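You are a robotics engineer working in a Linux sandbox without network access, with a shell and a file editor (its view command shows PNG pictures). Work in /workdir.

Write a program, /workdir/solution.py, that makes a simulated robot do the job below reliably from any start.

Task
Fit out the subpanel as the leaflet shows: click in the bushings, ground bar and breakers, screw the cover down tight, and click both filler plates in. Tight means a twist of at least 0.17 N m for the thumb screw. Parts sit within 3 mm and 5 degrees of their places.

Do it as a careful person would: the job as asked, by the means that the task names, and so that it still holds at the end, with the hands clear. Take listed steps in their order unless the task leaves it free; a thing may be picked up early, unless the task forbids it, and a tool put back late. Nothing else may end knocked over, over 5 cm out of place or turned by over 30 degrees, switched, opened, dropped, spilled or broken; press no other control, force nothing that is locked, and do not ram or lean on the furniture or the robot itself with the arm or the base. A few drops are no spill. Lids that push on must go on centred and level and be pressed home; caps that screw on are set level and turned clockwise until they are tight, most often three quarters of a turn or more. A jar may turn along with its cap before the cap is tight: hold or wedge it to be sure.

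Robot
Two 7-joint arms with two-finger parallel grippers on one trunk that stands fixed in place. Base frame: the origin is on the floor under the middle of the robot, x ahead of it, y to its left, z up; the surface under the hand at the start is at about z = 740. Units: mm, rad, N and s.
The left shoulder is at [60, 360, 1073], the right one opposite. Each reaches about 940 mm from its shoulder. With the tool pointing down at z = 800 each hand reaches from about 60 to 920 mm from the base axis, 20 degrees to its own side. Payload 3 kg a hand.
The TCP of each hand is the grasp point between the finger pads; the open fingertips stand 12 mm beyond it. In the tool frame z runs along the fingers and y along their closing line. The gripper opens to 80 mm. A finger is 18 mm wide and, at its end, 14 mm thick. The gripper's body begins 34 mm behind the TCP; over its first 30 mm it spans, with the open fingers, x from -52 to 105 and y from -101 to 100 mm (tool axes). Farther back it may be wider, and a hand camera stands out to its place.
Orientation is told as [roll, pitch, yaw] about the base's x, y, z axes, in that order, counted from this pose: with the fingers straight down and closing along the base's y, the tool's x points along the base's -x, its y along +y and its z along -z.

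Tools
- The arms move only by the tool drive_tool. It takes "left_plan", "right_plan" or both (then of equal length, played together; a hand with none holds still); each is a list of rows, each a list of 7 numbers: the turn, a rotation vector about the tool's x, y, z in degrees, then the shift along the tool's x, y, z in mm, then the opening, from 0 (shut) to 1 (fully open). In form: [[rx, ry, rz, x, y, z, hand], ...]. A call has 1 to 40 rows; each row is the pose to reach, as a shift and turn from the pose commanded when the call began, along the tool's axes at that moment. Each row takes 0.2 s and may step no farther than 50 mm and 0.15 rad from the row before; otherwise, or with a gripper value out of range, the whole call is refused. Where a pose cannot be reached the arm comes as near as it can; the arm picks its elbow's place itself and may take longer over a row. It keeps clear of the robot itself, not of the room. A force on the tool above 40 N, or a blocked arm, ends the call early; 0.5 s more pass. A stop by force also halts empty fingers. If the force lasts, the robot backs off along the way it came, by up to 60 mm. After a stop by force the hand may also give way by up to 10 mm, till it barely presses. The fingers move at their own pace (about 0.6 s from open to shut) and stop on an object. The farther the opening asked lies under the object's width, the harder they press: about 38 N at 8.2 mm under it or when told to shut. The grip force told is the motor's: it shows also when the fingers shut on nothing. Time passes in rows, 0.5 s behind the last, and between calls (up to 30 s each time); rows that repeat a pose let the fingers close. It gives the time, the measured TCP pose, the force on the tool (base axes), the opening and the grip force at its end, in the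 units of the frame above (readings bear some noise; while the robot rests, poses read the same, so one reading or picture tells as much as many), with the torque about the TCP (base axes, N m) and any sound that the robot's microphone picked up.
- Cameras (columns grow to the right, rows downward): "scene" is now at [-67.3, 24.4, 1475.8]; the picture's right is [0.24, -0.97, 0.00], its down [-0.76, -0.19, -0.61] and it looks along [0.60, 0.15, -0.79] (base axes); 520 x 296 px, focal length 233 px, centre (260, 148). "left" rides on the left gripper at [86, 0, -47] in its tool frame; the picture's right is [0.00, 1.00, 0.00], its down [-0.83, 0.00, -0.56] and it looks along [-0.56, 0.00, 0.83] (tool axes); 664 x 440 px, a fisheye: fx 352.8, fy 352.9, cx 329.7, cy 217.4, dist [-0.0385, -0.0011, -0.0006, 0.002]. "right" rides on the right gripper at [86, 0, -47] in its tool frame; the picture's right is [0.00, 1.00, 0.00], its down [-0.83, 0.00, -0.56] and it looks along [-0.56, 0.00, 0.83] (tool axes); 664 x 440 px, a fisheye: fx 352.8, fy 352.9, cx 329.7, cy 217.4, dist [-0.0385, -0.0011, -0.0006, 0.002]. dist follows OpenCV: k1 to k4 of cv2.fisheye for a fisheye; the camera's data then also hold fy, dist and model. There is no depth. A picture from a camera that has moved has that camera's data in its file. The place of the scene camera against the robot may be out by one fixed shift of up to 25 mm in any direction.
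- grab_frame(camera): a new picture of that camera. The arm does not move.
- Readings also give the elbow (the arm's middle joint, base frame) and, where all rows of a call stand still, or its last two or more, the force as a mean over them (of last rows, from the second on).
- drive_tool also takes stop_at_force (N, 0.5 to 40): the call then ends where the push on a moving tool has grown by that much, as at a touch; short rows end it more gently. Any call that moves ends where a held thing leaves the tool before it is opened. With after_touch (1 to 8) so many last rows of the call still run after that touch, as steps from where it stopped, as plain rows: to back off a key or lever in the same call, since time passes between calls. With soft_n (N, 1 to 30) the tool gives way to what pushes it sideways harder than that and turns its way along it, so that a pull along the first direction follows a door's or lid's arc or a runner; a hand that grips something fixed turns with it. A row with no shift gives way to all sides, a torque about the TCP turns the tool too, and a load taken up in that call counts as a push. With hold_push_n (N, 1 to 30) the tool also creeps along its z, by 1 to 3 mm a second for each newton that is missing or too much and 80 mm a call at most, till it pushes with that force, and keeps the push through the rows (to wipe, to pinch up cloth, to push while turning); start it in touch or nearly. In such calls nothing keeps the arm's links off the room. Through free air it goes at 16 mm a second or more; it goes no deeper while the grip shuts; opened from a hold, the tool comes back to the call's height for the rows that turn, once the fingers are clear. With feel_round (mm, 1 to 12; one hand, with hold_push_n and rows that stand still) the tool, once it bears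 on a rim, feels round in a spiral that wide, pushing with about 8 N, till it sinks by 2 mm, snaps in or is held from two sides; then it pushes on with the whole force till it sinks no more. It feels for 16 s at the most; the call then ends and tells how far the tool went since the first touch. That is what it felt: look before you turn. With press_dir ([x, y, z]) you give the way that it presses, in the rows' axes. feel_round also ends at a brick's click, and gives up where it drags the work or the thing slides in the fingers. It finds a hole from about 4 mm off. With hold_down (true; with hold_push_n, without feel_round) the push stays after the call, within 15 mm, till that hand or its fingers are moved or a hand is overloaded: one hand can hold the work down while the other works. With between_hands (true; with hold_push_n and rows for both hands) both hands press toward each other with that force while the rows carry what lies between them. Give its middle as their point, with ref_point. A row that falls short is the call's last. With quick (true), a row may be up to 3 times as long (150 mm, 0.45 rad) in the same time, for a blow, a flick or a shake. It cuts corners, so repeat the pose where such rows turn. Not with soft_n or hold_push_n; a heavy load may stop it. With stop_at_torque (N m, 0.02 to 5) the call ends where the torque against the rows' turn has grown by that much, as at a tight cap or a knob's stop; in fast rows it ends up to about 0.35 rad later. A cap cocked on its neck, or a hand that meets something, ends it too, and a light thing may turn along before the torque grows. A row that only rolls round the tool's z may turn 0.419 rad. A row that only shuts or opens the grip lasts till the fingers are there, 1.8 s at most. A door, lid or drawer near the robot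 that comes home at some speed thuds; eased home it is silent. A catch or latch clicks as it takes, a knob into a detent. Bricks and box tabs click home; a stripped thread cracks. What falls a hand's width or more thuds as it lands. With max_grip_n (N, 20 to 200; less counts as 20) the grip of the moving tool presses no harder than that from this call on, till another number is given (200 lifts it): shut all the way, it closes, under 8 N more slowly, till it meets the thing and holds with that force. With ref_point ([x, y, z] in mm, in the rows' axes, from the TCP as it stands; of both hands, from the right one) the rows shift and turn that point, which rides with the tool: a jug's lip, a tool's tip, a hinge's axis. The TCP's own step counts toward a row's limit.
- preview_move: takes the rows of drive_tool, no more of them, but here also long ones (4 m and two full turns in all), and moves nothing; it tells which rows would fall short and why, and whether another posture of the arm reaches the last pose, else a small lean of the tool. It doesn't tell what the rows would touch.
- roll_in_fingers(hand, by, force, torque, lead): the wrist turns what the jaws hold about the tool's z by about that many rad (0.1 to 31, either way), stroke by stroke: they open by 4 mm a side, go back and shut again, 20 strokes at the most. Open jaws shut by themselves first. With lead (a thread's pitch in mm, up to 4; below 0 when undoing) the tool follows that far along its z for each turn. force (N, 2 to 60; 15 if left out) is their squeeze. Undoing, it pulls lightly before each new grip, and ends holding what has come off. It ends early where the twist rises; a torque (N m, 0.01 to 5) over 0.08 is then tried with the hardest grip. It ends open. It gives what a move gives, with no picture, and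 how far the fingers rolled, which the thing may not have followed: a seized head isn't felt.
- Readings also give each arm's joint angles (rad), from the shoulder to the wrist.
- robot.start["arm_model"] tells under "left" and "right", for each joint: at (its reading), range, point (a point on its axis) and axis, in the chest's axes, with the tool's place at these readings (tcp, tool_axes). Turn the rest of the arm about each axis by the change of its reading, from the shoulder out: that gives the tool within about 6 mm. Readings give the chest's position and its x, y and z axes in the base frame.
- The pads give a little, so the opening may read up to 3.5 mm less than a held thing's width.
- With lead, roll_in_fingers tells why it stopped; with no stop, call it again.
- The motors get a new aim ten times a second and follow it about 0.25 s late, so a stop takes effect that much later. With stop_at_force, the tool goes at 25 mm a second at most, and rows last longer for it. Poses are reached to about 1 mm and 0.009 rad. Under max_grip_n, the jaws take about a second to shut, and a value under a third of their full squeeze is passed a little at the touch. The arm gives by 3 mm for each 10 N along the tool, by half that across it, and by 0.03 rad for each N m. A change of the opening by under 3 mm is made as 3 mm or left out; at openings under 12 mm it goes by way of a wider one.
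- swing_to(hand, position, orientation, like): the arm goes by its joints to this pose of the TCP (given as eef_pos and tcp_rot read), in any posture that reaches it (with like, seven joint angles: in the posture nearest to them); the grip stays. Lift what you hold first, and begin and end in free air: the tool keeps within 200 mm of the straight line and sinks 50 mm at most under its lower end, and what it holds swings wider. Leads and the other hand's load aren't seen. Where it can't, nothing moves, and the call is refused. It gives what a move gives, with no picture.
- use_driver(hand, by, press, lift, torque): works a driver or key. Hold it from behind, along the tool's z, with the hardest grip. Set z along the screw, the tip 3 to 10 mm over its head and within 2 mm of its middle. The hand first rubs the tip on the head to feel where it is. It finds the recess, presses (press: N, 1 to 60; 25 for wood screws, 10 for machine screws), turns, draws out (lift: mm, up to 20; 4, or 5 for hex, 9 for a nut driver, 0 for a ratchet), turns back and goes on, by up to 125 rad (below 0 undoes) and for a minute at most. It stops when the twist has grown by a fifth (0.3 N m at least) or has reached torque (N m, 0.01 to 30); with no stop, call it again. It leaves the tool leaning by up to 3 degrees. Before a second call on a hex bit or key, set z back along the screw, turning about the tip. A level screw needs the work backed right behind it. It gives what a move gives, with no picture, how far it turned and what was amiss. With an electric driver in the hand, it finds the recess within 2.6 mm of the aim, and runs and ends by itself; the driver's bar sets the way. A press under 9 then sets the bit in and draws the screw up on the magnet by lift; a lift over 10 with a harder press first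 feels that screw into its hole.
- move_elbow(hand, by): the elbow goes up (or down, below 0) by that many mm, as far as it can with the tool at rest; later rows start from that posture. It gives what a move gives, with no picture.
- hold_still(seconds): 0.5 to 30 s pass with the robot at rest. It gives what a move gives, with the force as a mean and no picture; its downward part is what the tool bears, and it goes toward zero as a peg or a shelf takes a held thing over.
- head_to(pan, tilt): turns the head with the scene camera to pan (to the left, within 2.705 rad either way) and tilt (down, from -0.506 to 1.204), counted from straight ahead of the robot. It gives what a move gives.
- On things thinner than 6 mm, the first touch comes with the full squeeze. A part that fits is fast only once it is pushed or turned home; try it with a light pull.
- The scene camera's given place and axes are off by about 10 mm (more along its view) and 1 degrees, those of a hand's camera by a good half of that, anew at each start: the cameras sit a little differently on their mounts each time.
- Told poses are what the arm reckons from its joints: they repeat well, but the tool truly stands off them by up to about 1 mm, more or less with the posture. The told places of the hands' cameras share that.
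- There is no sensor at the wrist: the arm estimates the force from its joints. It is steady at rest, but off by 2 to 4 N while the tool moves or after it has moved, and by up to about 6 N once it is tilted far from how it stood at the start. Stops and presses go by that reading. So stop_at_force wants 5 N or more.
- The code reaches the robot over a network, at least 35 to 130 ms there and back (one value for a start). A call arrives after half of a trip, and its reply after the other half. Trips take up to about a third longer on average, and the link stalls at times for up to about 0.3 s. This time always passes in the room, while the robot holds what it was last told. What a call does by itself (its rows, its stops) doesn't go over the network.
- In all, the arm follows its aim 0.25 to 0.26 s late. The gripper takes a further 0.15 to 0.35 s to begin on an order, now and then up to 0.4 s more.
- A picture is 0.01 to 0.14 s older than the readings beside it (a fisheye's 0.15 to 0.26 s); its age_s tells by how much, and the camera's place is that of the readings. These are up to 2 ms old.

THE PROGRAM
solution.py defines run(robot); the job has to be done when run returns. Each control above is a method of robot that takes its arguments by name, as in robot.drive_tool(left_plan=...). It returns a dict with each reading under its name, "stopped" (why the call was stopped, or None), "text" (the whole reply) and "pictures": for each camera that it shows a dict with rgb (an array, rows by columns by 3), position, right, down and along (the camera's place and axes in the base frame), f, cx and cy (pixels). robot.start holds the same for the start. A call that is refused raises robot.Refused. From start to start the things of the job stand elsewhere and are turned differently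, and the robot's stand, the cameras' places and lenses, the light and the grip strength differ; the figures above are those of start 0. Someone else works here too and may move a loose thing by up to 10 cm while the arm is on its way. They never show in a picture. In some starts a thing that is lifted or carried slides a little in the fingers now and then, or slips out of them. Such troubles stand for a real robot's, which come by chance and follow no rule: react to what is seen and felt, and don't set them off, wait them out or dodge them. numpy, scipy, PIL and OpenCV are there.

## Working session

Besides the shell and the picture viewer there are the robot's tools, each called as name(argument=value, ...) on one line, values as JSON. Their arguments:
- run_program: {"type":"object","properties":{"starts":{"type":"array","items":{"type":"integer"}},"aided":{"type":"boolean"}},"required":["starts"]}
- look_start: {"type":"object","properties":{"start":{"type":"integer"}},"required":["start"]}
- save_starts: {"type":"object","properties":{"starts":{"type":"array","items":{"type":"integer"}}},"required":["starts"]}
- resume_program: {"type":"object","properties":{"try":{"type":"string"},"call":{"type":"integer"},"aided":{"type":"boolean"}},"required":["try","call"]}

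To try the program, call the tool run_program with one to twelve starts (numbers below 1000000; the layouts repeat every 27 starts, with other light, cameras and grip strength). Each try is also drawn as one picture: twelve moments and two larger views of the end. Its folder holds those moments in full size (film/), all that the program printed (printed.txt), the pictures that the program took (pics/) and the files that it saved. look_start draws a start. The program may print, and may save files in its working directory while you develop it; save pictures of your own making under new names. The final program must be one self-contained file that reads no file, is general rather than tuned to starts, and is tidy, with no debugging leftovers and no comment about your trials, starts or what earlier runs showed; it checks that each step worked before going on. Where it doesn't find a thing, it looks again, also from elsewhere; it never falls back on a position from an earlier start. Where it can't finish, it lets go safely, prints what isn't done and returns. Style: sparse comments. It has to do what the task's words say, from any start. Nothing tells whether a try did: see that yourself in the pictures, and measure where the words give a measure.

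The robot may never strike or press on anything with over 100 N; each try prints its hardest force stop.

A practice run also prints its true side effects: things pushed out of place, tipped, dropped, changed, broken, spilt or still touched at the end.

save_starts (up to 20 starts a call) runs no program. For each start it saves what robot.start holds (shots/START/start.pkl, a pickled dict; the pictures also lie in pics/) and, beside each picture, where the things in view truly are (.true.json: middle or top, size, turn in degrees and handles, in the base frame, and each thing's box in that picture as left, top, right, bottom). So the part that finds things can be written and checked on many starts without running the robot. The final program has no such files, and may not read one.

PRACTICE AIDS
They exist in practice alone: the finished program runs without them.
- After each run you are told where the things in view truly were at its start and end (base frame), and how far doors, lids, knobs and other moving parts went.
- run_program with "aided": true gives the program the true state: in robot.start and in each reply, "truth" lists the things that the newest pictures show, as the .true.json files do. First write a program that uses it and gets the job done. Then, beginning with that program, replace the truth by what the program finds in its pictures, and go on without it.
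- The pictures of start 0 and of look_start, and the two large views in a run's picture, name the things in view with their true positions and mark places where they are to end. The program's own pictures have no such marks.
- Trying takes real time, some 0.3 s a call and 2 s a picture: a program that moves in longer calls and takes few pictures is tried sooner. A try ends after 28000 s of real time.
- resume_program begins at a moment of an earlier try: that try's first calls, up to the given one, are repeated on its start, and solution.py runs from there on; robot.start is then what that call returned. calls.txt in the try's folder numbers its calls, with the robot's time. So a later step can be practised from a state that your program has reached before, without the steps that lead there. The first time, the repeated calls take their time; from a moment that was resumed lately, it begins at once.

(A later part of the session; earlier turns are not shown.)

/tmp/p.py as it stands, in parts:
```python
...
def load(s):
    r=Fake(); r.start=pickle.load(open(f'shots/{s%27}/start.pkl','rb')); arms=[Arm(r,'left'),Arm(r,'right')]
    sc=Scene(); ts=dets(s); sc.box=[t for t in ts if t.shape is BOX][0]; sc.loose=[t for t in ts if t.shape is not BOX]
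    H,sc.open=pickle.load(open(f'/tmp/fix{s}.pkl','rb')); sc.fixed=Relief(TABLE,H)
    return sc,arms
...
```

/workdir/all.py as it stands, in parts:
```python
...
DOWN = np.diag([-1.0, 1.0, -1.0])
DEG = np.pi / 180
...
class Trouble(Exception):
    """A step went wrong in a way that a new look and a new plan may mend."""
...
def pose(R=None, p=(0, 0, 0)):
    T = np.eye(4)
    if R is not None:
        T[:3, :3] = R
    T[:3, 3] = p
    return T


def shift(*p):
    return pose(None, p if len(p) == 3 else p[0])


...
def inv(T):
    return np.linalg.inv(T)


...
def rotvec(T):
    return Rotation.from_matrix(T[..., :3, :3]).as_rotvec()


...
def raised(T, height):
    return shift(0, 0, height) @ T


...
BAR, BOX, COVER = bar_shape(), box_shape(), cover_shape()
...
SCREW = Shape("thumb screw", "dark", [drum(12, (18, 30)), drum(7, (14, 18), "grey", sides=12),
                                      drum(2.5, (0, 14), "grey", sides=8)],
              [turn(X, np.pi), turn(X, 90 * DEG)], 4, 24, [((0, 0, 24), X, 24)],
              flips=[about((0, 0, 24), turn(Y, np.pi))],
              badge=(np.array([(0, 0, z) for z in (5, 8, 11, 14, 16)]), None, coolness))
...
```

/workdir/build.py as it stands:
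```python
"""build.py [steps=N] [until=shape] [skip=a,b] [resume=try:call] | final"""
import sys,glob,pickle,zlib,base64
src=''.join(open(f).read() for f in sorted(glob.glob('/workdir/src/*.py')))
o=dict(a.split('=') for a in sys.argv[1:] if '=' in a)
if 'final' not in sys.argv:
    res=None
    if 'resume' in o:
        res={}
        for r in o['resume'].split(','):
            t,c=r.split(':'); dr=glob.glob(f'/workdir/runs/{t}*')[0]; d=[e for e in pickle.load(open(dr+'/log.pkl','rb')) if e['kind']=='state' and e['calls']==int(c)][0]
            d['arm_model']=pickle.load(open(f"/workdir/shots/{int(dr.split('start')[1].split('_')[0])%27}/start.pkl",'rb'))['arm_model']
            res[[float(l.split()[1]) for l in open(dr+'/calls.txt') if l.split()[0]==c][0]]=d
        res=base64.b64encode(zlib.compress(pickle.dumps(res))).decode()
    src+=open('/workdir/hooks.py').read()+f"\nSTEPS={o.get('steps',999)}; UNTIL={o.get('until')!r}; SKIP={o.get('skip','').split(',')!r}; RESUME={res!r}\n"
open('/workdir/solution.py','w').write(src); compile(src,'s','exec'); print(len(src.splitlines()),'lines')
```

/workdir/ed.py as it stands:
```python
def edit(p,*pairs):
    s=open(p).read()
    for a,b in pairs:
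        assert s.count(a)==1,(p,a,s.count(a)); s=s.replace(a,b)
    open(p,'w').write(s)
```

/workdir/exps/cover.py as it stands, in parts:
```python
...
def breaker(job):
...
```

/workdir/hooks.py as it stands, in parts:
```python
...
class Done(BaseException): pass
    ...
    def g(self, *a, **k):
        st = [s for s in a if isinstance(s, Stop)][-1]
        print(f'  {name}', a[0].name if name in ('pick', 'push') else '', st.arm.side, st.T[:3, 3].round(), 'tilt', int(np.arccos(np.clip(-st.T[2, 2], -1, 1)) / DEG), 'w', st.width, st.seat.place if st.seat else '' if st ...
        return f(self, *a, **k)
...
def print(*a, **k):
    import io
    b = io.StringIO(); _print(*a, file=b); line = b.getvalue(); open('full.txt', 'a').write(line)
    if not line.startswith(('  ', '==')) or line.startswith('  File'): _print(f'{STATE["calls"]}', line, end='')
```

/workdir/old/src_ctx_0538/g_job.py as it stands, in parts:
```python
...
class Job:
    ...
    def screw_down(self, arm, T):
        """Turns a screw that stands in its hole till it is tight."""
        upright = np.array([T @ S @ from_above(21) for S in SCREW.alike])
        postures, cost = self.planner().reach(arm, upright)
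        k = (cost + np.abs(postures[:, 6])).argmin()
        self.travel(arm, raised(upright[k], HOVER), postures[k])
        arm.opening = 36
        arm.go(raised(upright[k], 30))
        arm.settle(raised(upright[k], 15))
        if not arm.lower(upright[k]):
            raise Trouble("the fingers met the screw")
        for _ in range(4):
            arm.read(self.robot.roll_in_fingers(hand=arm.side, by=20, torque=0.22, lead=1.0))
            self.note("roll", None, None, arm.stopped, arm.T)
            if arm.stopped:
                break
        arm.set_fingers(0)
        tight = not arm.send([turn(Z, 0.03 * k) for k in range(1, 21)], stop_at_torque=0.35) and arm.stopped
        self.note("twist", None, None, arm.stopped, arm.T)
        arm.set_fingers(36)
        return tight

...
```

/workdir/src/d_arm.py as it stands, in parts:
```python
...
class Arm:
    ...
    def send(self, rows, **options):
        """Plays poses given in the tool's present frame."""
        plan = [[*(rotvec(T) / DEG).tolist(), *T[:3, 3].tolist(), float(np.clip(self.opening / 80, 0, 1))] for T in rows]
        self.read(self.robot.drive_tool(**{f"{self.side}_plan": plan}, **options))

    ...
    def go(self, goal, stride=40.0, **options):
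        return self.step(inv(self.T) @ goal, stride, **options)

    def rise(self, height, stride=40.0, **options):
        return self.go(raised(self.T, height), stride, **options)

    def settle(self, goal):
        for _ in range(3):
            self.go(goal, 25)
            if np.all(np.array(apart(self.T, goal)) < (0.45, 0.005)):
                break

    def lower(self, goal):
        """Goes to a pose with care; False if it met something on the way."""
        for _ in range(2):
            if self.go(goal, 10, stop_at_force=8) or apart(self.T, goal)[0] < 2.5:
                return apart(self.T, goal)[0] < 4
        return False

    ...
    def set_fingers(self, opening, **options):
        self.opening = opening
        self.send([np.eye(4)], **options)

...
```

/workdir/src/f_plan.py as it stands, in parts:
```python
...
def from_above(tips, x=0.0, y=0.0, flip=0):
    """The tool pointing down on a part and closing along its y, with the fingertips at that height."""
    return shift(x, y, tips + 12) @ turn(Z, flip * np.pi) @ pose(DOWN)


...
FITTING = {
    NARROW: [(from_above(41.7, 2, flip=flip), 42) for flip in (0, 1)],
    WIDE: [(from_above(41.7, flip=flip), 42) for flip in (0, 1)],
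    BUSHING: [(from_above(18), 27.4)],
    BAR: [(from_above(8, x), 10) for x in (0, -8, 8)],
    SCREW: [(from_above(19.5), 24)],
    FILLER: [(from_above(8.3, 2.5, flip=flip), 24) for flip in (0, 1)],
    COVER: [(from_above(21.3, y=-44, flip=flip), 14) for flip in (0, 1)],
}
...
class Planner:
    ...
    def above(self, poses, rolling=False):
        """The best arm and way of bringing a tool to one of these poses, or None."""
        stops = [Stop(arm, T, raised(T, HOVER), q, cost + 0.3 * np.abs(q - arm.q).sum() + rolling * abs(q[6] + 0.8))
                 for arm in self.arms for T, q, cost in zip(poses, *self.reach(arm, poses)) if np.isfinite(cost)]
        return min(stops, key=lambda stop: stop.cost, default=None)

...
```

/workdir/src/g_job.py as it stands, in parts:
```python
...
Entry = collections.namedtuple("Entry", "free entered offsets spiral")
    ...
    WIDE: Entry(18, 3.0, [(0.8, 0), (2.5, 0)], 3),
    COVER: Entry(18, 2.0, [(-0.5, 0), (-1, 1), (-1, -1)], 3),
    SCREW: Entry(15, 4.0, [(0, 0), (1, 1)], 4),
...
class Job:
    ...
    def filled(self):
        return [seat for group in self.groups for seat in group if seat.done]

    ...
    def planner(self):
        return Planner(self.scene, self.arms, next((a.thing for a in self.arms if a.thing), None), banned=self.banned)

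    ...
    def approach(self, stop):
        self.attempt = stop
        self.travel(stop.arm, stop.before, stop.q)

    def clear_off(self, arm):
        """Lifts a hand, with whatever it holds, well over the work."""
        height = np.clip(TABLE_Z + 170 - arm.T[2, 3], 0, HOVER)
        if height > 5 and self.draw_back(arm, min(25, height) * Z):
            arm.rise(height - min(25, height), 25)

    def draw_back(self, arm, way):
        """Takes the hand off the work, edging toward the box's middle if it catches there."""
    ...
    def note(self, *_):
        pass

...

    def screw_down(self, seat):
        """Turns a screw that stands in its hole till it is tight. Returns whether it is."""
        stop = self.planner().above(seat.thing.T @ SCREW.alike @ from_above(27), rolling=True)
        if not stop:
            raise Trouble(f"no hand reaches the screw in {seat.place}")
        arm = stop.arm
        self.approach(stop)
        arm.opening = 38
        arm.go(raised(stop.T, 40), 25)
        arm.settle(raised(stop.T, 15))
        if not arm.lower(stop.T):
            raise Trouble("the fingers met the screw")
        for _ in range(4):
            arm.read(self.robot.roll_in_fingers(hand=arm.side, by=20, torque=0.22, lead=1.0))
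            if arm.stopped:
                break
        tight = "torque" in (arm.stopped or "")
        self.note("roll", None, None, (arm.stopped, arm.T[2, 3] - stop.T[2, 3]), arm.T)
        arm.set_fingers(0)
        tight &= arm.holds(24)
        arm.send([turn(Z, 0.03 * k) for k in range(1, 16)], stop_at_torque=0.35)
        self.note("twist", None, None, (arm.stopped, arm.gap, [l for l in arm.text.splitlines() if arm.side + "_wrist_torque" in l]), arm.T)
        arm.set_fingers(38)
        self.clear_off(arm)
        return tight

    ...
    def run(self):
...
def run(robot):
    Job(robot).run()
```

```bash
cd /workdir; ls runs/035_start117 | head; python - <<'E'
import json,glob
d=json.load(open(glob.glob('shots/3/pics/*scene*.true.json')[0]))
d=d if isinstance(d,list) else d.get('things',d)
for t in d:
    if any(k in t['name'] for k in ('cover','filler','fifteen','fifty','box','panel')): print(t)
E
cat ex.sh; for s in 031_start101 031_start102 031_start103 031_start107 032_start109 032_start111 032_start112 032_start113 032_start114 032_start115 032_start116 035_start103 035_start117 035_start118 035_start119 035_start121; do echo $s $(awk '/^==/{c=($NF=="cover")} c&&/install|feel|round [-0-9]/' runs/$s/full.txt | sed 's/\[[0-9]*|[0-9]*\]//; s/\[0. 0. 0.\]//; s/\[ *[0-9]*\. .*box//' | tr '\n' ' ' | tr -s ' '); done
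```

```text
calls.txt
film
film.png
full.txt
log.pkl
pics
printed.txt
solution.py
{'name': 'panel cover', 'centre': [545.0, 476.0, 759.0], 'size': [328.0, 208.0, 38.0], 'yaw': -144.0, 'tilt': 0, 'foot_top_z': [740.0, 778.0], 'box': [173, 96, 228, 151]}
{'name': 'fifty amp breaker', 'centre': [645.0, -437.0, 759.0], 'size': [37.0, 76.0, 66.0], 'yaw': 99.0, 'tilt': 90, 'foot_top_z': [740.0, 777.0], 'box': [373, 126, 391, 144]}
{'name': 'fifteen amp breaker', 'centre': [511.0, -229.0, 749.0], 'size': [18.0, 76.0, 66.0], 'yaw': 176.0, 'tilt': 90, 'foot_top_z': [740.0, 758.0], 'box': [329, 141, 349, 156]}
{'name': 'fifteen amp breaker', 'centre': [791.0, -368.0, 749.0], 'size': [18.0, 76.0, 66.0], 'yaw': 174.0, 'tilt': 90, 'foot_top_z': [740.0, 758.0], 'box': [356, 106, 373, 118]}
#!/bin/bash
# ex.sh name [build options]
n=$1; shift; python /workdir/build.py "$@" && cat /workdir/exps/$n.py >> /workdir/solution.py && python -c "compile(open('/workdir/solution.py').read(),'s','exec')"
031_start101 install left feel 11.9 [-0.2 0.7 11.9] round 0.0 [-0.6 -0.7 0. ]
031_start102 install left feel 11.2 [-1.1 -0.1 11.2] round -0.0 [-1.2 -1.5 -0. ]
031_start103 install left feel 8.1 [-1.2 -0.4 8.1] round -0.1 [-1.8 -2. -0.1]
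031_start107 install left feel 9.1 [-0.7 -0.2 9.1] round -0.1 [-1.3 -2.1 -0.1]
032_start109 install left feel 11.4 [-0.5 -0.4 11.4] round 0.2 [-1.5 -1.3 0.2]
032_start111 install left feel 0.0 [-0. -0.5 0. ]
032_start112 install left feel -0.2 [-0.3 -0.4 -0.2]
032_start113 install left feel 8.4 [-0.7 -0.4 8.4] round -0.5 [ 1.7 -2.4 -0.5]
032_start114 install left feel 8.5 [-0.4 0. 8.5] round -0.5 [ 1.8 -1.9 -0.5]
032_start115 install left feel 9.8 [-0.3 -0.7 9.8] round -0.7 [-0.3 -1.8 -0.7]
032_start116 install left feel 7.8 [-1.3 -1.1 7.8] round -0.1 [ 1.2 -2.5 -0.1]
035_start103 install left feel 0.1 [-1.5 -0.5 0.1]
035_start117 install right feel 0.4 [-0.1 -0.7 0.4]
035_start118 install left feel 9.4 [-0.4 -0.1 9.4] round -0.3 [-1.2 -1.1 -0.3]
035_start119 install left feel 10.2 [-0.5 -0.3 10.2] round -0.1 [-0.2 -0.8 -0.1]
035_start121 install left feel -0.1 [-1. -0.3 -0.1]
```

```bash
cd /workdir; cat > exps/cov.py <<'E'

_enter = Job.enter
def enter(self, arm, goal):
    ok = _enter(self, arm, goal)
    if ok and arm.thing.shape is COVER:
        R = self.scene.box.T[:3, :3]
        def show(tag): print('  EXP', tag, np.round((arm.T - goal)[:3, 3] @ R, 2).tolist(), 'F', arm.force @ R, 'rot', (rotvec(arm.T @ inv(goal)) / DEG), arm.stopped and arm.stopped[:30])
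        show('entered')
        arm.rise(1.5); show('risen')
        for name, d in (('+X', R[:, 0]), ('-X', -R[:, 0]), ('+Y', R[:, 1]), ('-Y', -R[:, 1])):
            arm.settle(raised(goal, 1.0)); show('settled')
            for k in range(9):
                arm.send([shift(0.5 * d @ arm.T[:3, :3])] * 3); show(f'{name} {0.5 * k + 0.5}')
        arm.settle(raised(goal, 1.0))
        for name, d in (('+X', R[:, 0]), ('-X', -R[:, 0])) * 2:
            arm.go(shift(6 * d) @ arm.T, 0.5, stop_at_force=5); show('touch ' + name)
        raise Done
    return ok
Job.enter = enter
def main(job):
    job.groups = [job.groups[2]] + [g for g in job.groups if g[0].shape is COVER]
    job.run()
E
./ex.sh cov
```

```text
2604 lines
```

run_program(starts=[117,119,113])

```text
start 117: the program ran to its end; ended at 444 s after 253 calls; force stops 0; side effects: lc cover is still touched; picture: runs/036_start117/film.png
truly, at the start (base frame, mm): panel cover middle [484.0, 366.0, 759.0], turned -22.0 degrees; cable bushing middle [741.0, -135.0, 751.0], turned -91.0 degrees; cable bushing middle [800.0, -201.0, 751.0], turned -107.0 degrees; cable bushing middle [471.0, -421.0, 751.0], turned 128.0 degrees; cable bushing middle [709.0, -454.0, 751.0], turned -42.0 degrees; ground bar middle [559.0, 172.0, 745.0], turned 171.0 degrees; fifty amp breaker middle [474.0, -539.0, 759.0], turned 178.0 degrees; thirty amp breaker middle [418.0, -115.0, 759.0], turned -39.0 degrees; twenty amp breaker middle [633.0, -505.0, 749.0], turned -75.0 degrees; ground fault breaker middle [733.0, -333.0, 749.0], turned -100.0 degrees; fifteen amp breaker middle [562.0, -278.0, 749.0], turned 9.0 degrees; twenty amp breaker middle [458.0, -333.0, 749.0], turned -11.0 degrees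; ground fault breaker middle [424.0, -226.0, 749.0], turned -102.0 degrees; fifteen amp breaker middle [586.0, -404.0, 749.0], turned -24.0 degrees; thumb screw middle [817.0, -49.0, 755.0], turned -69.0 degrees; thumb screw middle [716.0, -204.0, 755.0], turned 128.0 degrees
truly, at the end (base frame, mm): panel cover middle [591.0, -19.0, 820.0], turned -90.0 degrees; cable bushing middle [471.0, -421.0, 751.0], turned 128.0 degrees; cable bushing middle [709.0, -454.0, 751.0], turned -42.0 degrees; ground bar middle [559.0, 172.0, 745.0], turned 171.0 degrees; fifty amp breaker middle [590.0, 75.0, 799.0], turned -90.0 degrees; thirty amp breaker middle [420.0, -116.0, 759.0], turned -41.0 degrees; twenty amp breaker middle [633.0, -505.0, 749.0], turned -75.0 degrees; ground fault breaker middle [733.0, -333.0, 749.0], turned -100.0 degrees; fifteen amp breaker middle [562.0, -278.0, 749.0], turned 9.0 degrees; twenty amp breaker middle [458.0, -333.0, 749.0], turned -11.0 degrees; ground fault breaker middle [424.0, -226.0, 749.0], turned -102.0 degrees; fifteen amp breaker middle [586.0, -404.0, 749.0], turned -24.0 degrees; thumb screw middle [817.0, -49.0, 755.0], turned -69.0 degrees; leaflet middle [949.0, 0.0, 873.0], turned -90.0 degrees
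129 the orange double breaker slipped out of the left hand
253 END call 253 t 443.8 wall 411 caught 1 MB 525

start 119: the program ran to its end; ended at 344 s after 211 calls; force stops 0; side effects: lc cover is still touched; picture: runs/036_start119/film.png
truly, at the start (base frame, mm): panel cover middle [527.0, 491.0, 759.0], turned -180.0 degrees; cable bushing middle [757.0, -66.0, 751.0], turned 131.0 degrees; cable bushing middle [646.0, -84.0, 751.0], turned 69.0 degrees; cable bushing middle [592.0, -94.0, 751.0], turned -34.0 degrees; cable bushing middle [506.0, -393.0, 751.0], turned 84.0 degrees; ground bar middle [770.0, 210.0, 745.0], turned 55.0 degrees; fifty amp breaker middle [751.0, -218.0, 773.0], turned -119.0 degrees; thirty amp breaker middle [430.0, -2.0, 759.0], turned 63.0 degrees; twenty amp breaker middle [379.0, -144.0, 749.0], turned -136.0 degrees; ground fault breaker middle [615.0, -374.0, 749.0], turned -153.0 degrees; fifteen amp breaker middle [628.0, -231.0, 749.0], turned -136.0 degrees; twenty amp breaker middle [753.0, 15.0, 749.0], turned -86.0 degrees; ground fault breaker middle [507.0, -245.0, 749.0], turned 137.0 degrees; fifteen amp breaker middle [779.0, -383.0, 749.0], turned 122.0 degrees; thumb screw middle [925.0, -160.0, 755.0], turned -50.0 degrees; thumb screw middle [807.0, 100.0, 755.0], turned 67.0 degrees
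truly, at the end (base frame, mm): panel cover middle [591.0, 131.0, 820.0], turned -90.0 degrees; cable bushing middle [757.0, -66.0, 751.0], turned 131.0 degrees; cable bushing middle [646.0, -84.0, 751.0], turned 69.0 degrees; cable bushing middle [592.0, -94.0, 751.0], turned -34.0 degrees; cable bushing middle [506.0, -393.0, 751.0], turned 84.0 degrees; fifty amp breaker middle [590.0, 225.0, 799.0], turned -90.0 degrees; thirty amp breaker middle [430.0, -2.0, 759.0], turned 63.0 degrees; twenty amp breaker middle [379.0, -144.0, 749.0], turned -136.0 degrees; ground fault breaker middle [615.0, -374.0, 749.0], turned -153.0 degrees; fifteen amp breaker middle [628.0, -231.0, 749.0], turned -136.0 degrees; twenty amp breaker middle [753.0, 15.0, 749.0], turned -86.0 degrees; ground fault breaker middle [507.0, -245.0, 749.0], turned 137.0 degrees; fifteen amp breaker middle [779.0, -383.0, 749.0], turned 122.0 degrees; thumb screw middle [925.0, -160.0, 755.0], turned -50.0 degrees; thumb screw middle [807.0, 100.0, 755.0], turned 67.0 degrees; thumb screw middle [738.0, -127.0, 755.0], turned 105.0 degrees
211 END call 211 t 343.6 wall 354 caught 1 MB 508

start 113: the program ran to its end; ended at 360 s after 211 calls; force stops 0; side effects: lc cover is still touched; picture: runs/036_start113/film.png
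truly, at the start (base frame, mm): panel cover middle [549.0, 450.0, 759.0], turned 22.0 degrees; cable bushing middle [732.0, 6.0, 751.0], turned -123.0 degrees; cable bushing middle [778.0, -186.0, 751.0], turned 67.0 degrees; cable bushing middle [532.0, -396.0, 751.0], turned -176.0 degrees; cable bushing middle [850.0, -246.0, 751.0], turned 30.0 degrees; ground bar middle [748.0, -71.0, 745.0], turned 156.0 degrees; fifty amp breaker middle [742.0, -296.0, 759.0], turned 103.0 degrees; thirty amp breaker middle [404.0, -121.0, 759.0], turned 121.0 degrees; twenty amp breaker middle [419.0, -415.0, 749.0], turned -175.0 degrees; ground fault breaker middle [682.0, -146.0, 773.0], turned -97.0 degrees; fifteen amp breaker middle [521.0, -193.0, 749.0], turned 96.0 degrees; twenty amp breaker middle [634.0, -338.0, 749.0], turned -84.0 degrees; ground fault breaker middle [407.0, -248.0, 749.0], turned 132.0 degrees; fifteen amp breaker middle [626.0, -450.0, 749.0], turned -170.0 degrees; thumb screw middle [741.0, -399.0, 755.0], turned -1.0 degrees; thumb screw middle [895.0, -149.0, 755.0], turned 79.0 degrees
truly, at the end (base frame, mm): panel cover middle [591.0, 81.0, 821.0], turned -90.0 degrees; cable bushing middle [778.0, -186.0, 751.0], turned 67.0 degrees; cable bushing middle [532.0, -396.0, 751.0], turned -176.0 degrees; cable bushing middle [850.0, -246.0, 751.0], turned 30.0 degrees; ground bar middle [748.0, -71.0, 745.0], turned 156.0 degrees; fifty amp breaker middle [590.0, 175.0, 799.0], turned -90.0 degrees; thirty amp breaker middle [404.0, -121.0, 759.0], turned 121.0 degrees; twenty amp breaker middle [419.0, -415.0, 749.0], turned -175.0 degrees; ground fault breaker middle [682.0, -146.0, 773.0], turned -97.0 degrees; fifteen amp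 breaker middle [521.0, -193.0, 749.0], turned 96.0 degrees; twenty amp breaker middle [634.0, -338.0, 749.0], turned -84.0 degrees; ground fault breaker middle [407.0, -248.0, 749.0], turned 132.0 degrees; fifteen amp breaker middle [626.0, -450.0, 749.0], turned -170.0 degrees; thumb screw middle [741.0, -399.0, 755.0], turned -1.0 degrees; thumb screw middle [895.0, -149.0, 755.0], turned 79.0 degrees; thumb screw middle [687.0, -207.0, 755.0], turned -7.0 degrees
211 END call 211 t 359.8 wall 378 caught 1 MB 549
```

```bash
cd /workdir; for s in 117 119 113; do echo "--- $s"; grep -E "EXP|heard" runs/036_start$s/full.txt | tail -n +2 | sed 's/  EXP //; s/ rot.*\]//; s/None//' | awk '{printf "%s | ", $0; if (NR%2==0) print ""}' | tr -s ' '; done
```

```text
--- 117
 [171] drive_tool heard: snap | entered [-0.05, -0.24, 0.1] F [ 4.8 0.3 -0.9] | 
risen [-0.05, -0.24, 0.1] F [ 3.8 0.3 -2.1] | settled [-0.25, -0.04, 1.0] F [ 2.1 -2. -3.6] | 
+X 0.5 [-0.05, -0.04, 0.9] F [ 0.1 -1.5 -3.3] | +X 1.0 [0.05, -0.04, 0.9] F [-0.2 -1.4 -3.1] | 
+X 1.5 [0.45, 0.16, 1.0] F [ 0.3 -1.5 -3.7] | +X 2.0 [1.45, -0.24, 0.8] F [-1. -2.4 -3.8] | 
+X 2.5 [1.55, -0.24, 0.8] F [-1. -2.8 -3.4] | +X 3.0 [1.85, -0.14, 1.1] F [-2.2 -2.4 -3.3] | 
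+X 3.5 [1.85, -0.14, 1.1] F [-4. -1.8 -4.2] | +X 4.0 [1.85, -0.14, 1.2] F [-4.6 -1.4 -3.9] | 
+X 4.5 [1.95, -0.14, 1.2] F [-6.3 -1.6 -4.3] | settled [0.15, -0.04, 1.0] F [ 0.3 -2.5 -4.4] | 
-X 0.5 [-0.15, -0.04, 0.8] F [ 3.2 -3.3 -3.7] | -X 1.0 [-0.15, -0.04, 0.8] F [ 2.9 -3.2 -3.6] | 
-X 1.5 [-0.15, -0.04, 0.8] F [ 4. -3.5 -3.8] | -X 2.0 [-0.15, -0.04, 0.8] F [ 6.3 -3.9 -3.1] | 
-X 2.5 [-0.25, -0.04, 0.7] F [ 6.1 -4.2 -2.9] | -X 3.0 [-0.35, -0.04, 0.7] F [ 8.3 -4.7 -2.2] | 
-X 3.5 [-0.35, -0.04, 0.7] F [ 8. -4.6 -2.2] | -X 4.0 [-0.35, -0.04, 0.7] F [10.5 -5.1 -1.6] | 
-X 4.5 [-0.35, -0.04, 0.7] F [10.9 -5.3 -1.8] | settled [-0.35, -0.14, 0.7] F [ 6.8 -2.8 -4.8] | 
+Y 0.5 [-0.35, -0.04, 0.7] F [ 7.8 -6. -3.6] | +Y 1.0 [-0.35, -0.04, 0.7] F [ 7.9 -5.8 -3.7] | 
+Y 1.5 [-0.35, -0.04, 0.7] F [ 8.9 -8.8 -2.8] | +Y 2.0 [-0.35, -0.04, 0.7] F [ 8.7 -8.9 -2.9] | 
+Y 2.5 [-0.35, -0.04, 0.7] F [ 9.5 -11.7 -1.9] | +Y 3.0 [-0.35, -0.04, 0.7] F [ 9.9 -11.7 -2.2] | 
+Y 3.5 [-0.35, -0.04, 0.7] F [ 10.2 -14.7 -1. ] | [233] drive_tool heard: pop | 
+Y 4.0 [-0.35, 0.16, 0.7] F [ 10.4 -14.4 -1.7] | [234] drive_tool heard: snap | 
+Y 4.5 [-0.35, 0.16, 0.7] F [ 11.3 -17.8 -0.2] | settled [-0.55, 0.26, 0.9] F [ 5.2 -13.2 -5. ] | 
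-Y 0.5 [-0.55, 0.26, 0.9] F [ 5.6 -13. -4.8] | -Y 1.0 [-0.55, 0.26, 0.9] F [ 4.3 -10.1 -5.4] | 
-Y 1.5 [-0.55, 0.26, 0.9] F [ 4.7 -10.1 -5.4] | -Y 2.0 [-0.55, 0.26, 0.9] F [ 3.9 -7.1 -6.3] | 
-Y 2.5 [-0.55, 0.26, 0.9] F [ 3.9 -7.2 -6.3] | -Y 3.0 [-0.55, 0.26, 1.0] F [ 2.7 -4.2 -6.8] | 
-Y 3.5 [-0.55, 0.26, 1.0] F [ 3.1 -4.4 -6.9] | -Y 4.0 [-0.55, 0.26, 1.3] F [ 4.8 -2. -7.1] | 
-Y 4.5 [-0.55, 0.26, 1.3] F [ 4.6 -2. -6.8] | touch +X [1.65, -0.04, 0.3] F [-2. 0.5 -3.6] stopped in row 11 (right hand) | 
touch -X [1.45, -0.04, 0.3] F [-0.9 -0.3 -2.9] stopped in row 4 (right hand): | touch +X [1.65, -0.24, 0.4] F [-0.7 0.2 -4.1] stopped in row 6 (right hand): | 
touch -X [-0.35, 0.06, 0.3] F [-0.3 0.5 -3.6] stopped in row 10 (right hand) | --- 119
entered [0.48, -0.64, -0.1] F [-0.6 -3.7 3.4] | risen [0.48, -0.64, -0.1] F [ 2.5 -2. 0.9] | 
settled [-0.32, -0.14, 0.8] F [ 1.8 -2.8 -2.3] | +X 0.5 [-0.42, -0.14, 0.8] F [ 1.7 -3.3 -2.7] | 
+X 1.0 [-0.32, -0.14, 0.8] F [-0.3 -3.6 -2.1] | +X 1.5 [-0.32, -0.14, 0.7] F [-0.6 -4. -2.3] | 
+X 2.0 [0.38, -0.24, 0.9] F [-1.1 -3.7 -1.9] | +X 2.5 [0.38, -0.24, 0.9] F [-1.6 -4. -1.9] | 
+X 3.0 [0.38, -0.24, 0.9] F [-3. -4.2 -1.6] | +X 3.5 [0.38, -0.24, 0.9] F [-3. -3.9 -1.5] | 
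+X 4.0 [0.38, -0.24, 0.9] F [-5.5 -4.7 -1.4] | +X 4.5 [0.38, -0.24, 0.9] F [-5.3 -4.6 -0.8] | 
settled [0.38, -0.24, 1.0] F [-5.4 -4.7 -1.2] | -X 0.5 [0.38, -0.24, 1.0] F [-5.5 -4.7 -0.9] | 
-X 1.0 [0.38, -0.24, 1.0] F [-3.1 -4.1 -1.6] | -X 1.5 [0.38, -0.24, 1.0] F [-3.4 -4.1 -1.5] | 
-X 2.0 [0.38, -0.24, 1.0] F [-0.8 -3.5 -2.1] | -X 2.5 [0.38, -0.24, 1.0] F [-0.8 -3.4 -2.1] | 
-X 3.0 [0.38, -0.24, 1.0] F [ 1.6 -2.5 -3.1] | -X 3.5 [0.38, -0.24, 1.0] F [ 1.6 -2.4 -3. ] | 
-X 4.0 [-0.22, -0.24, 1.1] F [ 2.3 -3. -2.9] | -X 4.5 [-0.42, -0.24, 1.2] F [ 1.7 -3.1 -2.9] | 
settled [-0.32, -0.24, 1.0] F [-1.8 -6.8 -1.6] | +Y 0.5 [-0.32, -0.24, 1.0] F [-1.3 -6.5 -1.5] | 
+Y 1.0 [-0.22, -0.24, 1.0] F [-1.3 -9. -1.2] | +Y 1.5 [-0.22, -0.24, 1.0] F [-1.2 -9.1 -0.6] | 
+Y 2.0 [-0.22, -0.24, 1.0] F [ -1.1 -11.4 0.1] | +Y 2.5 [-0.22, -0.24, 1.0] F [ -1.1 -11.5 0.3] | 
+Y 3.0 [-0.12, -0.24, 1.0] F [ -1.3 -14.4 1.1] | +Y 3.5 [-0.12, -0.24, 1.0] F [ -1.6 -14.7 0.7] | 
+Y 4.0 [-0.12, -0.24, 1.0] F [ -1.8 -17.5 1.6] | +Y 4.5 [-0.12, -0.24, 1.0] F [ -1.8 -17.5 1.7] | 
 [195] drive_tool heard: pop | [196] drive_tool heard: snap | 
settled [-0.02, -0.14, 1.0] F [ -1.3 -20.1 2.1] | -Y 0.5 [-0.02, -0.14, 1.0] F [ -1.5 -20.7 2.2] | 
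-Y 1.0 [-0.02, -0.14, 1.0] F [ -1.2 -18. 1.2] | -Y 1.5 [-0.02, -0.14, 1.0] F [ -1.2 -17.9 1.4] | 
-Y 2.0 [-0.02, -0.14, 1.0] F [ -1. -15.3 0.6] | -Y 2.5 [-0.02, -0.14, 1.0] F [ -0.5 -12.7 -0.8] | 
-Y 3.0 [-0.02, -0.14, 1.0] F [ -0.8 -12.2 -0.9] | -Y 3.5 [-0.02, -0.14, 1.0] F [ -0.7 -12.4 -0.4] | 
-Y 4.0 [-0.02, -0.14, 1.0] F [-0.8 -9.6 -1.3] | -Y 4.5 [-0.02, -0.14, 1.0] F [-0.5 -9.5 -1.1] | 
touch +X [0.88, -0.24, 0.4] F [ 0.7 1.9 -4. ] stopped in row 6 (left hand): | touch -X [-1.42, -0.24, 0.5] F [ 1.3 0.8 -4.3] stopped in row 10 (left hand): | 
touch +X [0.68, -0.64, 0.8] F [-0.8 1.6 -4.5] stopped in row 9 (left hand): | touch -X [-1.52, -0.44, 0.4] F [ 0.8 1. -4. ] stopped in row 10 (left hand): | 
--- 113
entered [-1.37, -0.5, -0.5] F [-1.1 -0.5 -2.1] stopped in row 2 (left hand): | risen [-1.27, -0.3, 0.5] F [ 0.6 -0.5 -6.2] | 
settled [-0.07, -0.0, 1.1] F [-0.2 -1.6 -4.2] | +X 0.5 [0.43, -0.0, 0.9] F [-1.4 -1.2 -4.8] | 
+X 1.0 [0.43, -0.0, 0.9] F [-1.7 -1. -4.7] | +X 1.5 [0.43, -0.0, 0.7] F [-2.9 -1.4 -4.2] | 
+X 2.0 [0.33, -0.1, 0.3] F [-5. -1.7 -4. ] | +X 2.5 [0.33, -0.1, 0.3] F [-5. -1.4 -4.4] | 
+X 3.0 [0.33, -0.1, 0.2] F [-7. -1.8 -5.4] | +X 3.5 [0.33, -0.1, 0.2] F [-6.9 -1.7 -5.2] | 
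+X 4.0 [0.43, -0.0, 0.2] F [-9.5 -3.3 -4.7] | +X 4.5 [0.43, -0.0, 0.2] F [-9.4 -2.7 -4.5] | 
settled [0.33, -0.1, 0.7] F [-6.7 -0.9 -6.6] | -X 0.5 [0.33, -0.1, 0.7] F [-6.7 -1.2 -6.4] | 
-X 1.0 [0.43, -0.2, 1.0] F [-4.5 -0.7 -6.4] | -X 1.5 [0.43, -0.2, 1.0] F [-4.6 -0.8 -6.3] | 
-X 2.0 [0.43, -0.0, 1.4] F [-2.2 -2. -6.4] | -X 2.5 [0.43, -0.0, 1.4] F [-2.2 -2.1 -6.3] | 
-X 3.0 [0.23, -0.0, 2.0] F [ 0.4 -1.7 -5.3] | -X 3.5 [0.23, -0.0, 2.0] F [ 0.7 -2.1 -5.5] | 
-X 4.0 [-0.67, -0.3, 2.3] F [ 1. -3. -5.9] | -X 4.5 [-0.77, -0.3, 2.3] F [ 0.6 -3.2 -5.7] | 
settled [-0.27, -0.2, 0.7] F [ 0.3 -3.2 -5.6] | +Y 0.5 [-0.37, -0.2, 1.0] F [ 0.6 -3.2 -5.3] | 
+Y 1.0 [-0.37, -0.2, 0.8] F [ 0.3 -6.1 -3.5] | +Y 1.5 [-0.37, -0.2, 0.7] F [ 0.1 -5.9 -4. ] | 
+Y 2.0 [-0.37, -0.1, 0.8] F [ 0.3 -8.5 -4.7] | +Y 2.5 [-0.37, -0.1, 0.9] F [-0.5 -9.4 -2.6] | 
+Y 3.0 [-0.37, -0.1, 1.0] F [-0.2 -8.9 -3.3] | +Y 3.5 [-0.27, -0.1, 0.9] F [ -0.8 -12.9 0.2] | 
+Y 4.0 [-0.27, -0.1, 0.9] F [ -0.1 -13.8 -3. ] | +Y 4.5 [-0.27, -0.1, 0.9] F [ -0.5 -14.3 -3.2] | 
settled [-0.27, -0.1, 0.9] F [ -3.2 -14.5 -2.9] | -Y 0.5 [-0.27, -0.1, 0.9] F [ -3.3 -14.6 -2.6] | 
-Y 1.0 [-0.27, -0.1, 0.9] F [ -2.2 -11.5 -3.4] | -Y 1.5 [-0.27, -0.1, 0.9] F [ -2.3 -11.6 -3.3] | 
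-Y 2.0 [0.03, -0.1, 0.9] F [-1.6 -8.8 -3.3] | -Y 2.5 [0.13, -0.1, 1.0] F [-0.1 -8. -5.3] | 
-Y 3.0 [0.13, -0.1, 1.1] F [-0.2 -5.8 -5.1] | -Y 3.5 [0.13, -0.1, 1.2] F [ 0.4 -5.7 -5. ] | 
-Y 4.0 [0.23, -0.2, 1.0] F [ 0.2 -3.6 -4. ] | -Y 4.5 [0.23, -0.2, 1.0] F [ 0. -3.5 -4.3] | 
touch +X [0.73, -0.2, 1.7] F [-0.5 -1.4 -4.7] stopped in row 8 (left hand): | touch -X [-1.47, -0.4, 0.9] F [ 0.5 0. -5.3] stopped in row 10 (left hand): | 
touch +X [0.43, -0.2, 0.7] F [ 0.1 -2.5 -6. ] stopped in row 10 (left hand): | touch -X [-1.57, -0.1, 1.1] F [ 0.6 -3.3 -5.5] stopped in row 11 (left hand): | 
```

```bash
cd /workdir; python - <<'E'
from ed import edit
edit('src/g_job.py',
('''    def screw_down(self, seat):
        """Turns a screw that stands in its hole till it is tight. Returns whether it is."""
        stop = self.planner().above(seat.thing.T @ SCREW.alike @ from_above(27), rolling=True)
        if not stop:
            raise Trouble(f"no hand reaches the screw in {seat.place}")
        arm = stop.arm
        self.approach(stop)
        arm.opening = 38
        arm.go(raised(stop.T, 40), 25)
        arm.settle(raised(stop.T, 15))
        if not arm.lower(stop.T):
            raise Trouble("the fingers met the screw")
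        for _ in range(4):
''','''    def straddle(self, thing, poses, opening, rolling=False):
        """Lets open fingers down round a fitted thing, in one of these poses. Returns the arm."""
        stop = self.planner().above(thing.T @ np.array(poses), rolling)
        if not stop:
            raise Trouble(f"no hand reaches the {thing.name}")
        arm = stop.arm
        self.approach(stop)
        arm.opening = opening
        arm.go(raised(stop.T, 45), 25)
        arm.settle(raised(stop.T, 22))
        if not arm.lower(stop.T):
            self.clear_off(arm)
            raise Trouble(f"the fingers met the {thing.name}")
        return arm

    def centre_cover(self):
        """Slides the cover to the ends of its play and halfway back; off centre, it would make the filler
        plates bear on the last breaker."""
        cover = next(seat.thing for seat in self.filled() if seat.shape is COVER)
        arm = self.straddle(cover, [T for T, _ in FITTING[COVER]], 23)
        arm.set_fingers(0)
        for way in (-cover.T[:3, 1], cover.T[:3, 0]):
            for _ in range(2):
                arm.go(shift(5 * way) @ arm.T, 0.5, stop_at_force=6)
                self.note("end", None, None, arm.stopped is not None, inv(cover.T) @ arm.T @ pose(DOWN))
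            end = arm.T[:3, 3] @ way
            for _ in range(10):
                if end - arm.T[:3, 3] @ way < 0.55:
                    arm.go(shift(-0.3 * way) @ arm.T)
            self.note("middle", None, None, arm.force @ cover.T[:3, :3], inv(cover.T) @ arm.T @ pose(DOWN))
        arm.set_fingers(23)
        self.draw_back(arm, 25 * Z)
        self.clear_off(arm)

    def screw_down(self, seat):
        """Turns a screw that stands in its hole till it is tight. Returns whether it is."""
        if not any(each.shape is SCREW for each in self.filled()):
            self.centre_cover()
        arm = self.straddle(seat.thing, SCREW.alike @ from_above(27), 38, rolling=True)
        for _ in range(4):
'''),
('''(arm.stopped, arm.T[2, 3] - stop.T[2, 3]), arm.T)
        arm.set_fingers(0)''','''arm.stopped, arm.T)
        arm.set_fingers(0)'''),
('''COVER: Entry(18, 2.0, [(-0.5, 0), (-1, 1), (-1, -1)], 3)''','''COVER: Entry(18, 2.0, [(0, 0), (-1, 1), (-1, -1)], 3)'''))
edit('src/f_plan.py',('from_above(21.3, y=-44, flip=flip)','from_above(21.3, y=-45, flip=flip)'))
E
cat > exps/cov2.py <<'E'

def probe(job, tag):
    cover = next(seat.thing for seat in job.filled() if seat.shape is COVER)
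    arm = job.straddle(cover, [T for T, _ in FITTING[COVER]], 23); arm.set_fingers(0); out = [(inv(cover.T) @ arm.T)[:2, 3]]
    for way in (cover.T[:3, 0], -cover.T[:3, 0], cover.T[:3, 0]):
        for _ in range(2): arm.go(shift(5 * way) @ arm.T, 0.5, stop_at_force=7)
        out.append((inv(cover.T) @ arm.T)[:2, 3])
    print('  EXP', tag, arm.side, *out); arm.set_fingers(23); job.draw_back(arm, 25 * Z); job.clear_off(arm)
_finish = Job.finish
def finish(self, seat):
    _finish(self, seat)
    if seat.shape is SCREW and sum(s.shape is SCREW for s in self.filled()) == 1 and PROBE(self): probe(self, seat.place)
Job.finish = finish
PROBE = lambda job: job.scene.box.T[1, 3] > 60
def main(job):
    job.groups = [job.groups[2]] + job.groups[9:]
    job.run()
E
./ex.sh cov2
```

```text
2631 lines
```

run_program(starts=[117,119,113,118])

```text
start 117: the program ran to its end; ended at 1560 s after 633 calls; force stops 0; side effects: none; picture: runs/037_start117/film.png
truly, at the start (base frame, mm): panel cover middle [484.0, 366.0, 759.0], turned -22.0 degrees; cable bushing middle [741.0, -135.0, 751.0], turned -91.0 degrees; cable bushing middle [800.0, -201.0, 751.0], turned -107.0 degrees; cable bushing middle [471.0, -421.0, 751.0], turned 128.0 degrees; cable bushing middle [709.0, -454.0, 751.0], turned -42.0 degrees; ground bar middle [559.0, 172.0, 745.0], turned 171.0 degrees; fifty amp breaker middle [474.0, -539.0, 759.0], turned 178.0 degrees; thirty amp breaker middle [418.0, -115.0, 759.0], turned -39.0 degrees; twenty amp breaker middle [633.0, -505.0, 749.0], turned -75.0 degrees; ground fault breaker middle [733.0, -333.0, 749.0], turned -100.0 degrees; fifteen amp breaker middle [562.0, -278.0, 749.0], turned 9.0 degrees; twenty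 amp breaker middle [458.0, -333.0, 749.0], turned -11.0 degrees; ground fault breaker middle [424.0, -226.0, 749.0], turned -102.0 degrees; fifteen amp breaker middle [586.0, -404.0, 749.0], turned -24.0 degrees; thumb screw middle [817.0, -49.0, 755.0], turned -69.0 degrees; thumb screw middle [716.0, -204.0, 755.0], turned 128.0 degrees
truly, at the end (base frame, mm): panel cover middle [396.0, 394.0, 759.0], turned -15.0 degrees; cable bushing middle [741.0, -135.0, 751.0], turned -91.0 degrees; cable bushing middle [800.0, -201.0, 751.0], turned -107.0 degrees; cable bushing middle [471.0, -421.0, 751.0], turned 128.0 degrees; cable bushing middle [709.0, -454.0, 751.0], turned -42.0 degrees; ground bar middle [559.0, 172.0, 745.0], turned 171.0 degrees; fifty amp breaker middle [590.0, 75.0, 799.0], turned -90.0 degrees; thirty amp breaker middle [418.0, -115.0, 759.0], turned -39.0 degrees; twenty amp breaker middle [633.0, -505.0, 749.0], turned -75.0 degrees; ground fault breaker middle [733.0, -333.0, 749.0], turned -100.0 degrees; fifteen amp breaker middle [370.0, 70.0, 749.0], turned -71.0 degrees; twenty amp breaker middle [458.0, -333.0, 749.0], turned -11.0 degrees; ground fault breaker middle [424.0, -226.0, 749.0], turned -102.0 degrees; fifteen amp breaker middle [590.0, -87.0, 799.0], turned -90.0 degrees; thumb screw middle [817.0, -49.0, 755.0], turned -69.0 degrees; thumb screw middle [716.0, -204.0, 755.0], turned 128.0 degrees
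496 no hand can get at a cover
511 no hand can get at a cover
526 no hand can get at a cover
541 no hand can get at a cover
556 no hand can get at a cover
571 no hand can get at a cover
586 no hand can get at a cover
601 no hand can get at a cover
616 no hand can get at a cover
631 no hand can get at a cover
633 not done: cover in the box
633 not done: thumb screw in corner 1
633 not done: thumb screw in corner 2
633 not done: thumb screw in corner 3
633 not done: thumb screw in corner 4
633 not done: filler plate in slot 11
633 not done: filler plate in slot 12
633 END call 633 t 1559.7 wall 3469 caught 2 MB 587

start 119: the program ran to its end; ended at 1586 s after 585 calls; force stops 0; side effects: none; picture: runs/037_start119/film.png
truly, at the start (base frame, mm): panel cover middle [527.0, 491.0, 759.0], turned -180.0 degrees; cable bushing middle [757.0, -66.0, 751.0], turned 131.0 degrees; cable bushing middle [646.0, -84.0, 751.0], turned 69.0 degrees; cable bushing middle [592.0, -94.0, 751.0], turned -34.0 degrees; cable bushing middle [506.0, -393.0, 751.0], turned 84.0 degrees; ground bar middle [770.0, 210.0, 745.0], turned 55.0 degrees; fifty amp breaker middle [751.0, -218.0, 773.0], turned -119.0 degrees; thirty amp breaker middle [430.0, -2.0, 759.0], turned 63.0 degrees; twenty amp breaker middle [379.0, -144.0, 749.0], turned -136.0 degrees; ground fault breaker middle [615.0, -374.0, 749.0], turned -153.0 degrees; fifteen amp breaker middle [628.0, -231.0, 749.0], turned -136.0 degrees; twenty amp breaker middle [753.0, 15.0, 749.0], turned -86.0 degrees; ground fault breaker middle [507.0, -245.0, 749.0], turned 137.0 degrees; fifteen amp breaker middle [779.0, -383.0, 749.0], turned 122.0 degrees; thumb screw middle [925.0, -160.0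, 755.0], turned -50.0 degrees; thumb screw middle [807.0, 100.0, 755.0], turned 67.0 degrees
truly, at the end (base frame, mm): panel cover middle [590.0, 130.0, 820.0], turned -90.0 degrees; cable bushing middle [757.0, -66.0, 751.0], turned 131.0 degrees; cable bushing middle [646.0, -84.0, 751.0], turned 69.0 degrees; cable bushing middle [592.0, -94.0, 751.0], turned -34.0 degrees; cable bushing middle [506.0, -393.0, 751.0], turned 84.0 degrees; ground bar middle [770.0, 210.0, 745.0], turned 55.0 degrees; fifty amp breaker middle [590.0, 225.0, 799.0], turned -90.0 degrees; thirty amp breaker middle [430.0, -2.0, 759.0], turned 63.0 degrees; twenty amp breaker middle [379.0, -144.0, 749.0], turned -136.0 degrees; ground fault breaker middle [615.0, -374.0, 749.0], turned -153.0 degrees; fifteen amp breaker middle [628.0, -231.0, 749.0], turned -136.0 degrees; twenty amp breaker middle [753.0, 15.0, 749.0], turned -86.0 degrees; ground fault breaker middle [507.0, -245.0, 749.0], turned 137.0 degrees; fifteen amp breaker middle [590.0, 64.0, 799.0], turned -90.0 degrees; thumb screw middle [507.0, -13.0, 813.0], turned -91.0 degrees; thumb screw middle [507.0, 273.0, 813.0], turned -3.0 degrees
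584 END call 584 t 1586.1 wall 1426 caught 4 MB 604

start 113: the program ran to its end; ended at 2693 s after 1270 calls; force stops 0; side effects: none; picture: runs/037_start113/film.png
truly, at the start (base frame, mm): panel cover middle [549.0, 450.0, 759.0], turned 22.0 degrees; cable bushing middle [732.0, 6.0, 751.0], turned -123.0 degrees; cable bushing middle [778.0, -186.0, 751.0], turned 67.0 degrees; cable bushing middle [532.0, -396.0, 751.0], turned -176.0 degrees; cable bushing middle [850.0, -246.0, 751.0], turned 30.0 degrees; ground bar middle [748.0, -71.0, 745.0], turned 156.0 degrees; fifty amp breaker middle [742.0, -296.0, 759.0], turned 103.0 degrees; thirty amp breaker middle [404.0, -121.0, 759.0], turned 121.0 degrees; twenty amp breaker middle [419.0, -415.0, 749.0], turned -175.0 degrees; ground fault breaker middle [682.0, -146.0, 773.0], turned -97.0 degrees; fifteen amp breaker middle [521.0, -193.0, 749.0], turned 96.0 degrees; twenty amp breaker middle [634.0, -338.0, 749.0], turned -84.0 degrees; ground fault breaker middle [407.0, -248.0, 749.0], turned 132.0 degrees; fifteen amp breaker middle [626.0, -450.0, 749.0], turned -170.0 degrees; thumb screw middle [741.0, -399.0, 755.0], turned -1.0 degrees; thumb screw middle [895.0, -149.0, 755.0], turned 79.0 degrees
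truly, at the end (base frame, mm): panel cover middle [366.0, 345.0, 759.0], turned 12.0 degrees; cable bushing middle [778.0, -186.0, 751.0], turned 67.0 degrees; cable bushing middle [532.0, -396.0, 751.0], turned -176.0 degrees; cable bushing middle [850.0, -246.0, 751.0], turned 30.0 degrees; ground bar middle [748.0, -71.0, 745.0], turned 156.0 degrees; fifty amp breaker middle [590.0, 175.0, 799.0], turned -90.0 degrees; thirty amp breaker middle [404.0, -121.0, 759.0], turned 121.0 degrees; twenty amp breaker middle [419.0, -415.0, 749.0], turned -175.0 degrees; ground fault breaker middle [682.0, -146.0, 773.0], turned -97.0 degrees; fifteen amp breaker middle [521.0, -193.0, 749.0], turned 96.0 degrees; twenty amp breaker middle [634.0, -338.0, 749.0], turned -84.0 degrees; ground fault breaker middle [407.0, -248.0, 749.0], turned 132.0 degrees; fifteen amp breaker middle [590.0, 13.0, 799.0], turned -90.0 degrees; thumb screw middle [741.0, -399.0, 755.0], turned -1.0 degrees; thumb screw middle [895.0, -149.0, 755.0], turned 79.0 degrees; thumb screw middle [687.0, -207.0, 755.0], turned -7.0 degrees
126 the left hand did not get hold of the orange double breaker
1270 not done: cover in the box
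1270 not done: thumb screw in corner 1
1270 not done: thumb screw in corner 2
1270 not done: thumb screw in corner 3
1270 not done: thumb screw in corner 4
1270 not done: filler plate in slot 11
1270 not done: filler plate in slot 12
1270 END call 1270 t 2693.4 wall 2893 caught 2 MB 557

start 118: the program ran to its end; ended at 2381 s after 1085 calls; force stops 1, the hardest at 42 N; side effects: none; picture: runs/037_start118/film.png
truly, at the start (base frame, mm): panel cover middle [582.0, 415.0, 759.0], turned 104.0 degrees; cable bushing middle [854.0, -310.0, 751.0], turned 148.0 degrees; cable bushing middle [861.0, -369.0, 751.0], turned -151.0 degrees; cable bushing middle [685.0, -368.0, 751.0], turned 2.0 degrees; ground bar middle [779.0, 279.0, 745.0], turned 88.0 degrees; fifty amp breaker middle [521.0, -202.0, 759.0], turned -155.0 degrees; thirty amp breaker middle [335.0, -229.0, 759.0], turned 68.0 degrees; twenty amp breaker middle [714.0, -490.0, 749.0], turned -126.0 degrees; ground fault breaker middle [444.0, -513.0, 749.0], turned -168.0 degrees; fifteen amp breaker middle [358.0, -376.0, 749.0], turned 102.0 degrees; twenty amp breaker middle [733.0, 19.0, 749.0], turned 32.0 degrees; ground fault breaker middle [334.0, -105.0, 749.0], turned -13.0 degrees; fifteen amp breaker middle [646.0, -255.0, 749.0], turned -154.0 degrees; thumb screw middle [689.0, -170.0, 755.0], turned -108.0 degrees; thumb screw middle [743.0, -209.0, 755.0], turned 76.0 degrees; thumb screw middle [499.0, -403.0, 755.0], turned 85.0 degrees
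truly, at the end (base frame, mm): panel cover middle [367.0, 431.0, 759.0], turned 123.0 degrees; cable bushing middle [861.0, -369.0, 751.0], turned -151.0 degrees; cable bushing middle [685.0, -368.0, 751.0], turned 2.0 degrees; ground bar middle [779.0, 279.0, 745.0], turned 88.0 degrees; fifty amp breaker middle [590.0, 125.0, 799.0], turned -90.0 degrees; thirty amp breaker middle [335.0, -229.0, 759.0], turned 68.0 degrees; twenty amp breaker middle [714.0, -490.0, 749.0], turned -126.0 degrees; ground fault breaker middle [444.0, -513.0, 749.0], turned -168.0 degrees; fifteen amp breaker middle [371.0, 72.0, 749.0], turned -117.0 degrees; ground fault breaker middle [334.0, -105.0, 749.0], turned -13.0 degrees; fifteen amp breaker middle [590.0, -37.0, 799.0], turned -90.0 degrees; thumb screw middle [689.0, -170.0, 755.0], turned -108.0 degrees; thumb screw middle [743.0, -209.0, 755.0], turned 76.0 degrees; thumb screw middle [499.0, -403.0, 755.0], turned 85.0 degrees; thumb screw middle [736.0, -178.0, 755.0], turned 101.0 degrees; filler plate middle [807.0, -4.0, 751.0], turned 159.0 degrees
552 the left hand met something on its way to the cover
576 the left hand met something on its way to the cover
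600 the left hand met something on its way to the cover
624 the left hand met something on its way to the cover
1085 not done: cover in the box
1085 not done: thumb screw in corner 1
1085 not done: thumb screw in corner 2
1085 not done: thumb screw in corner 3
1085 not done: thumb screw in corner 4
1085 not done: filler plate in slot 11
1085 not done: filler plate in slot 12
1085 END call 1085 t 2381.3 wall 2946 caught 2 MB 596
```

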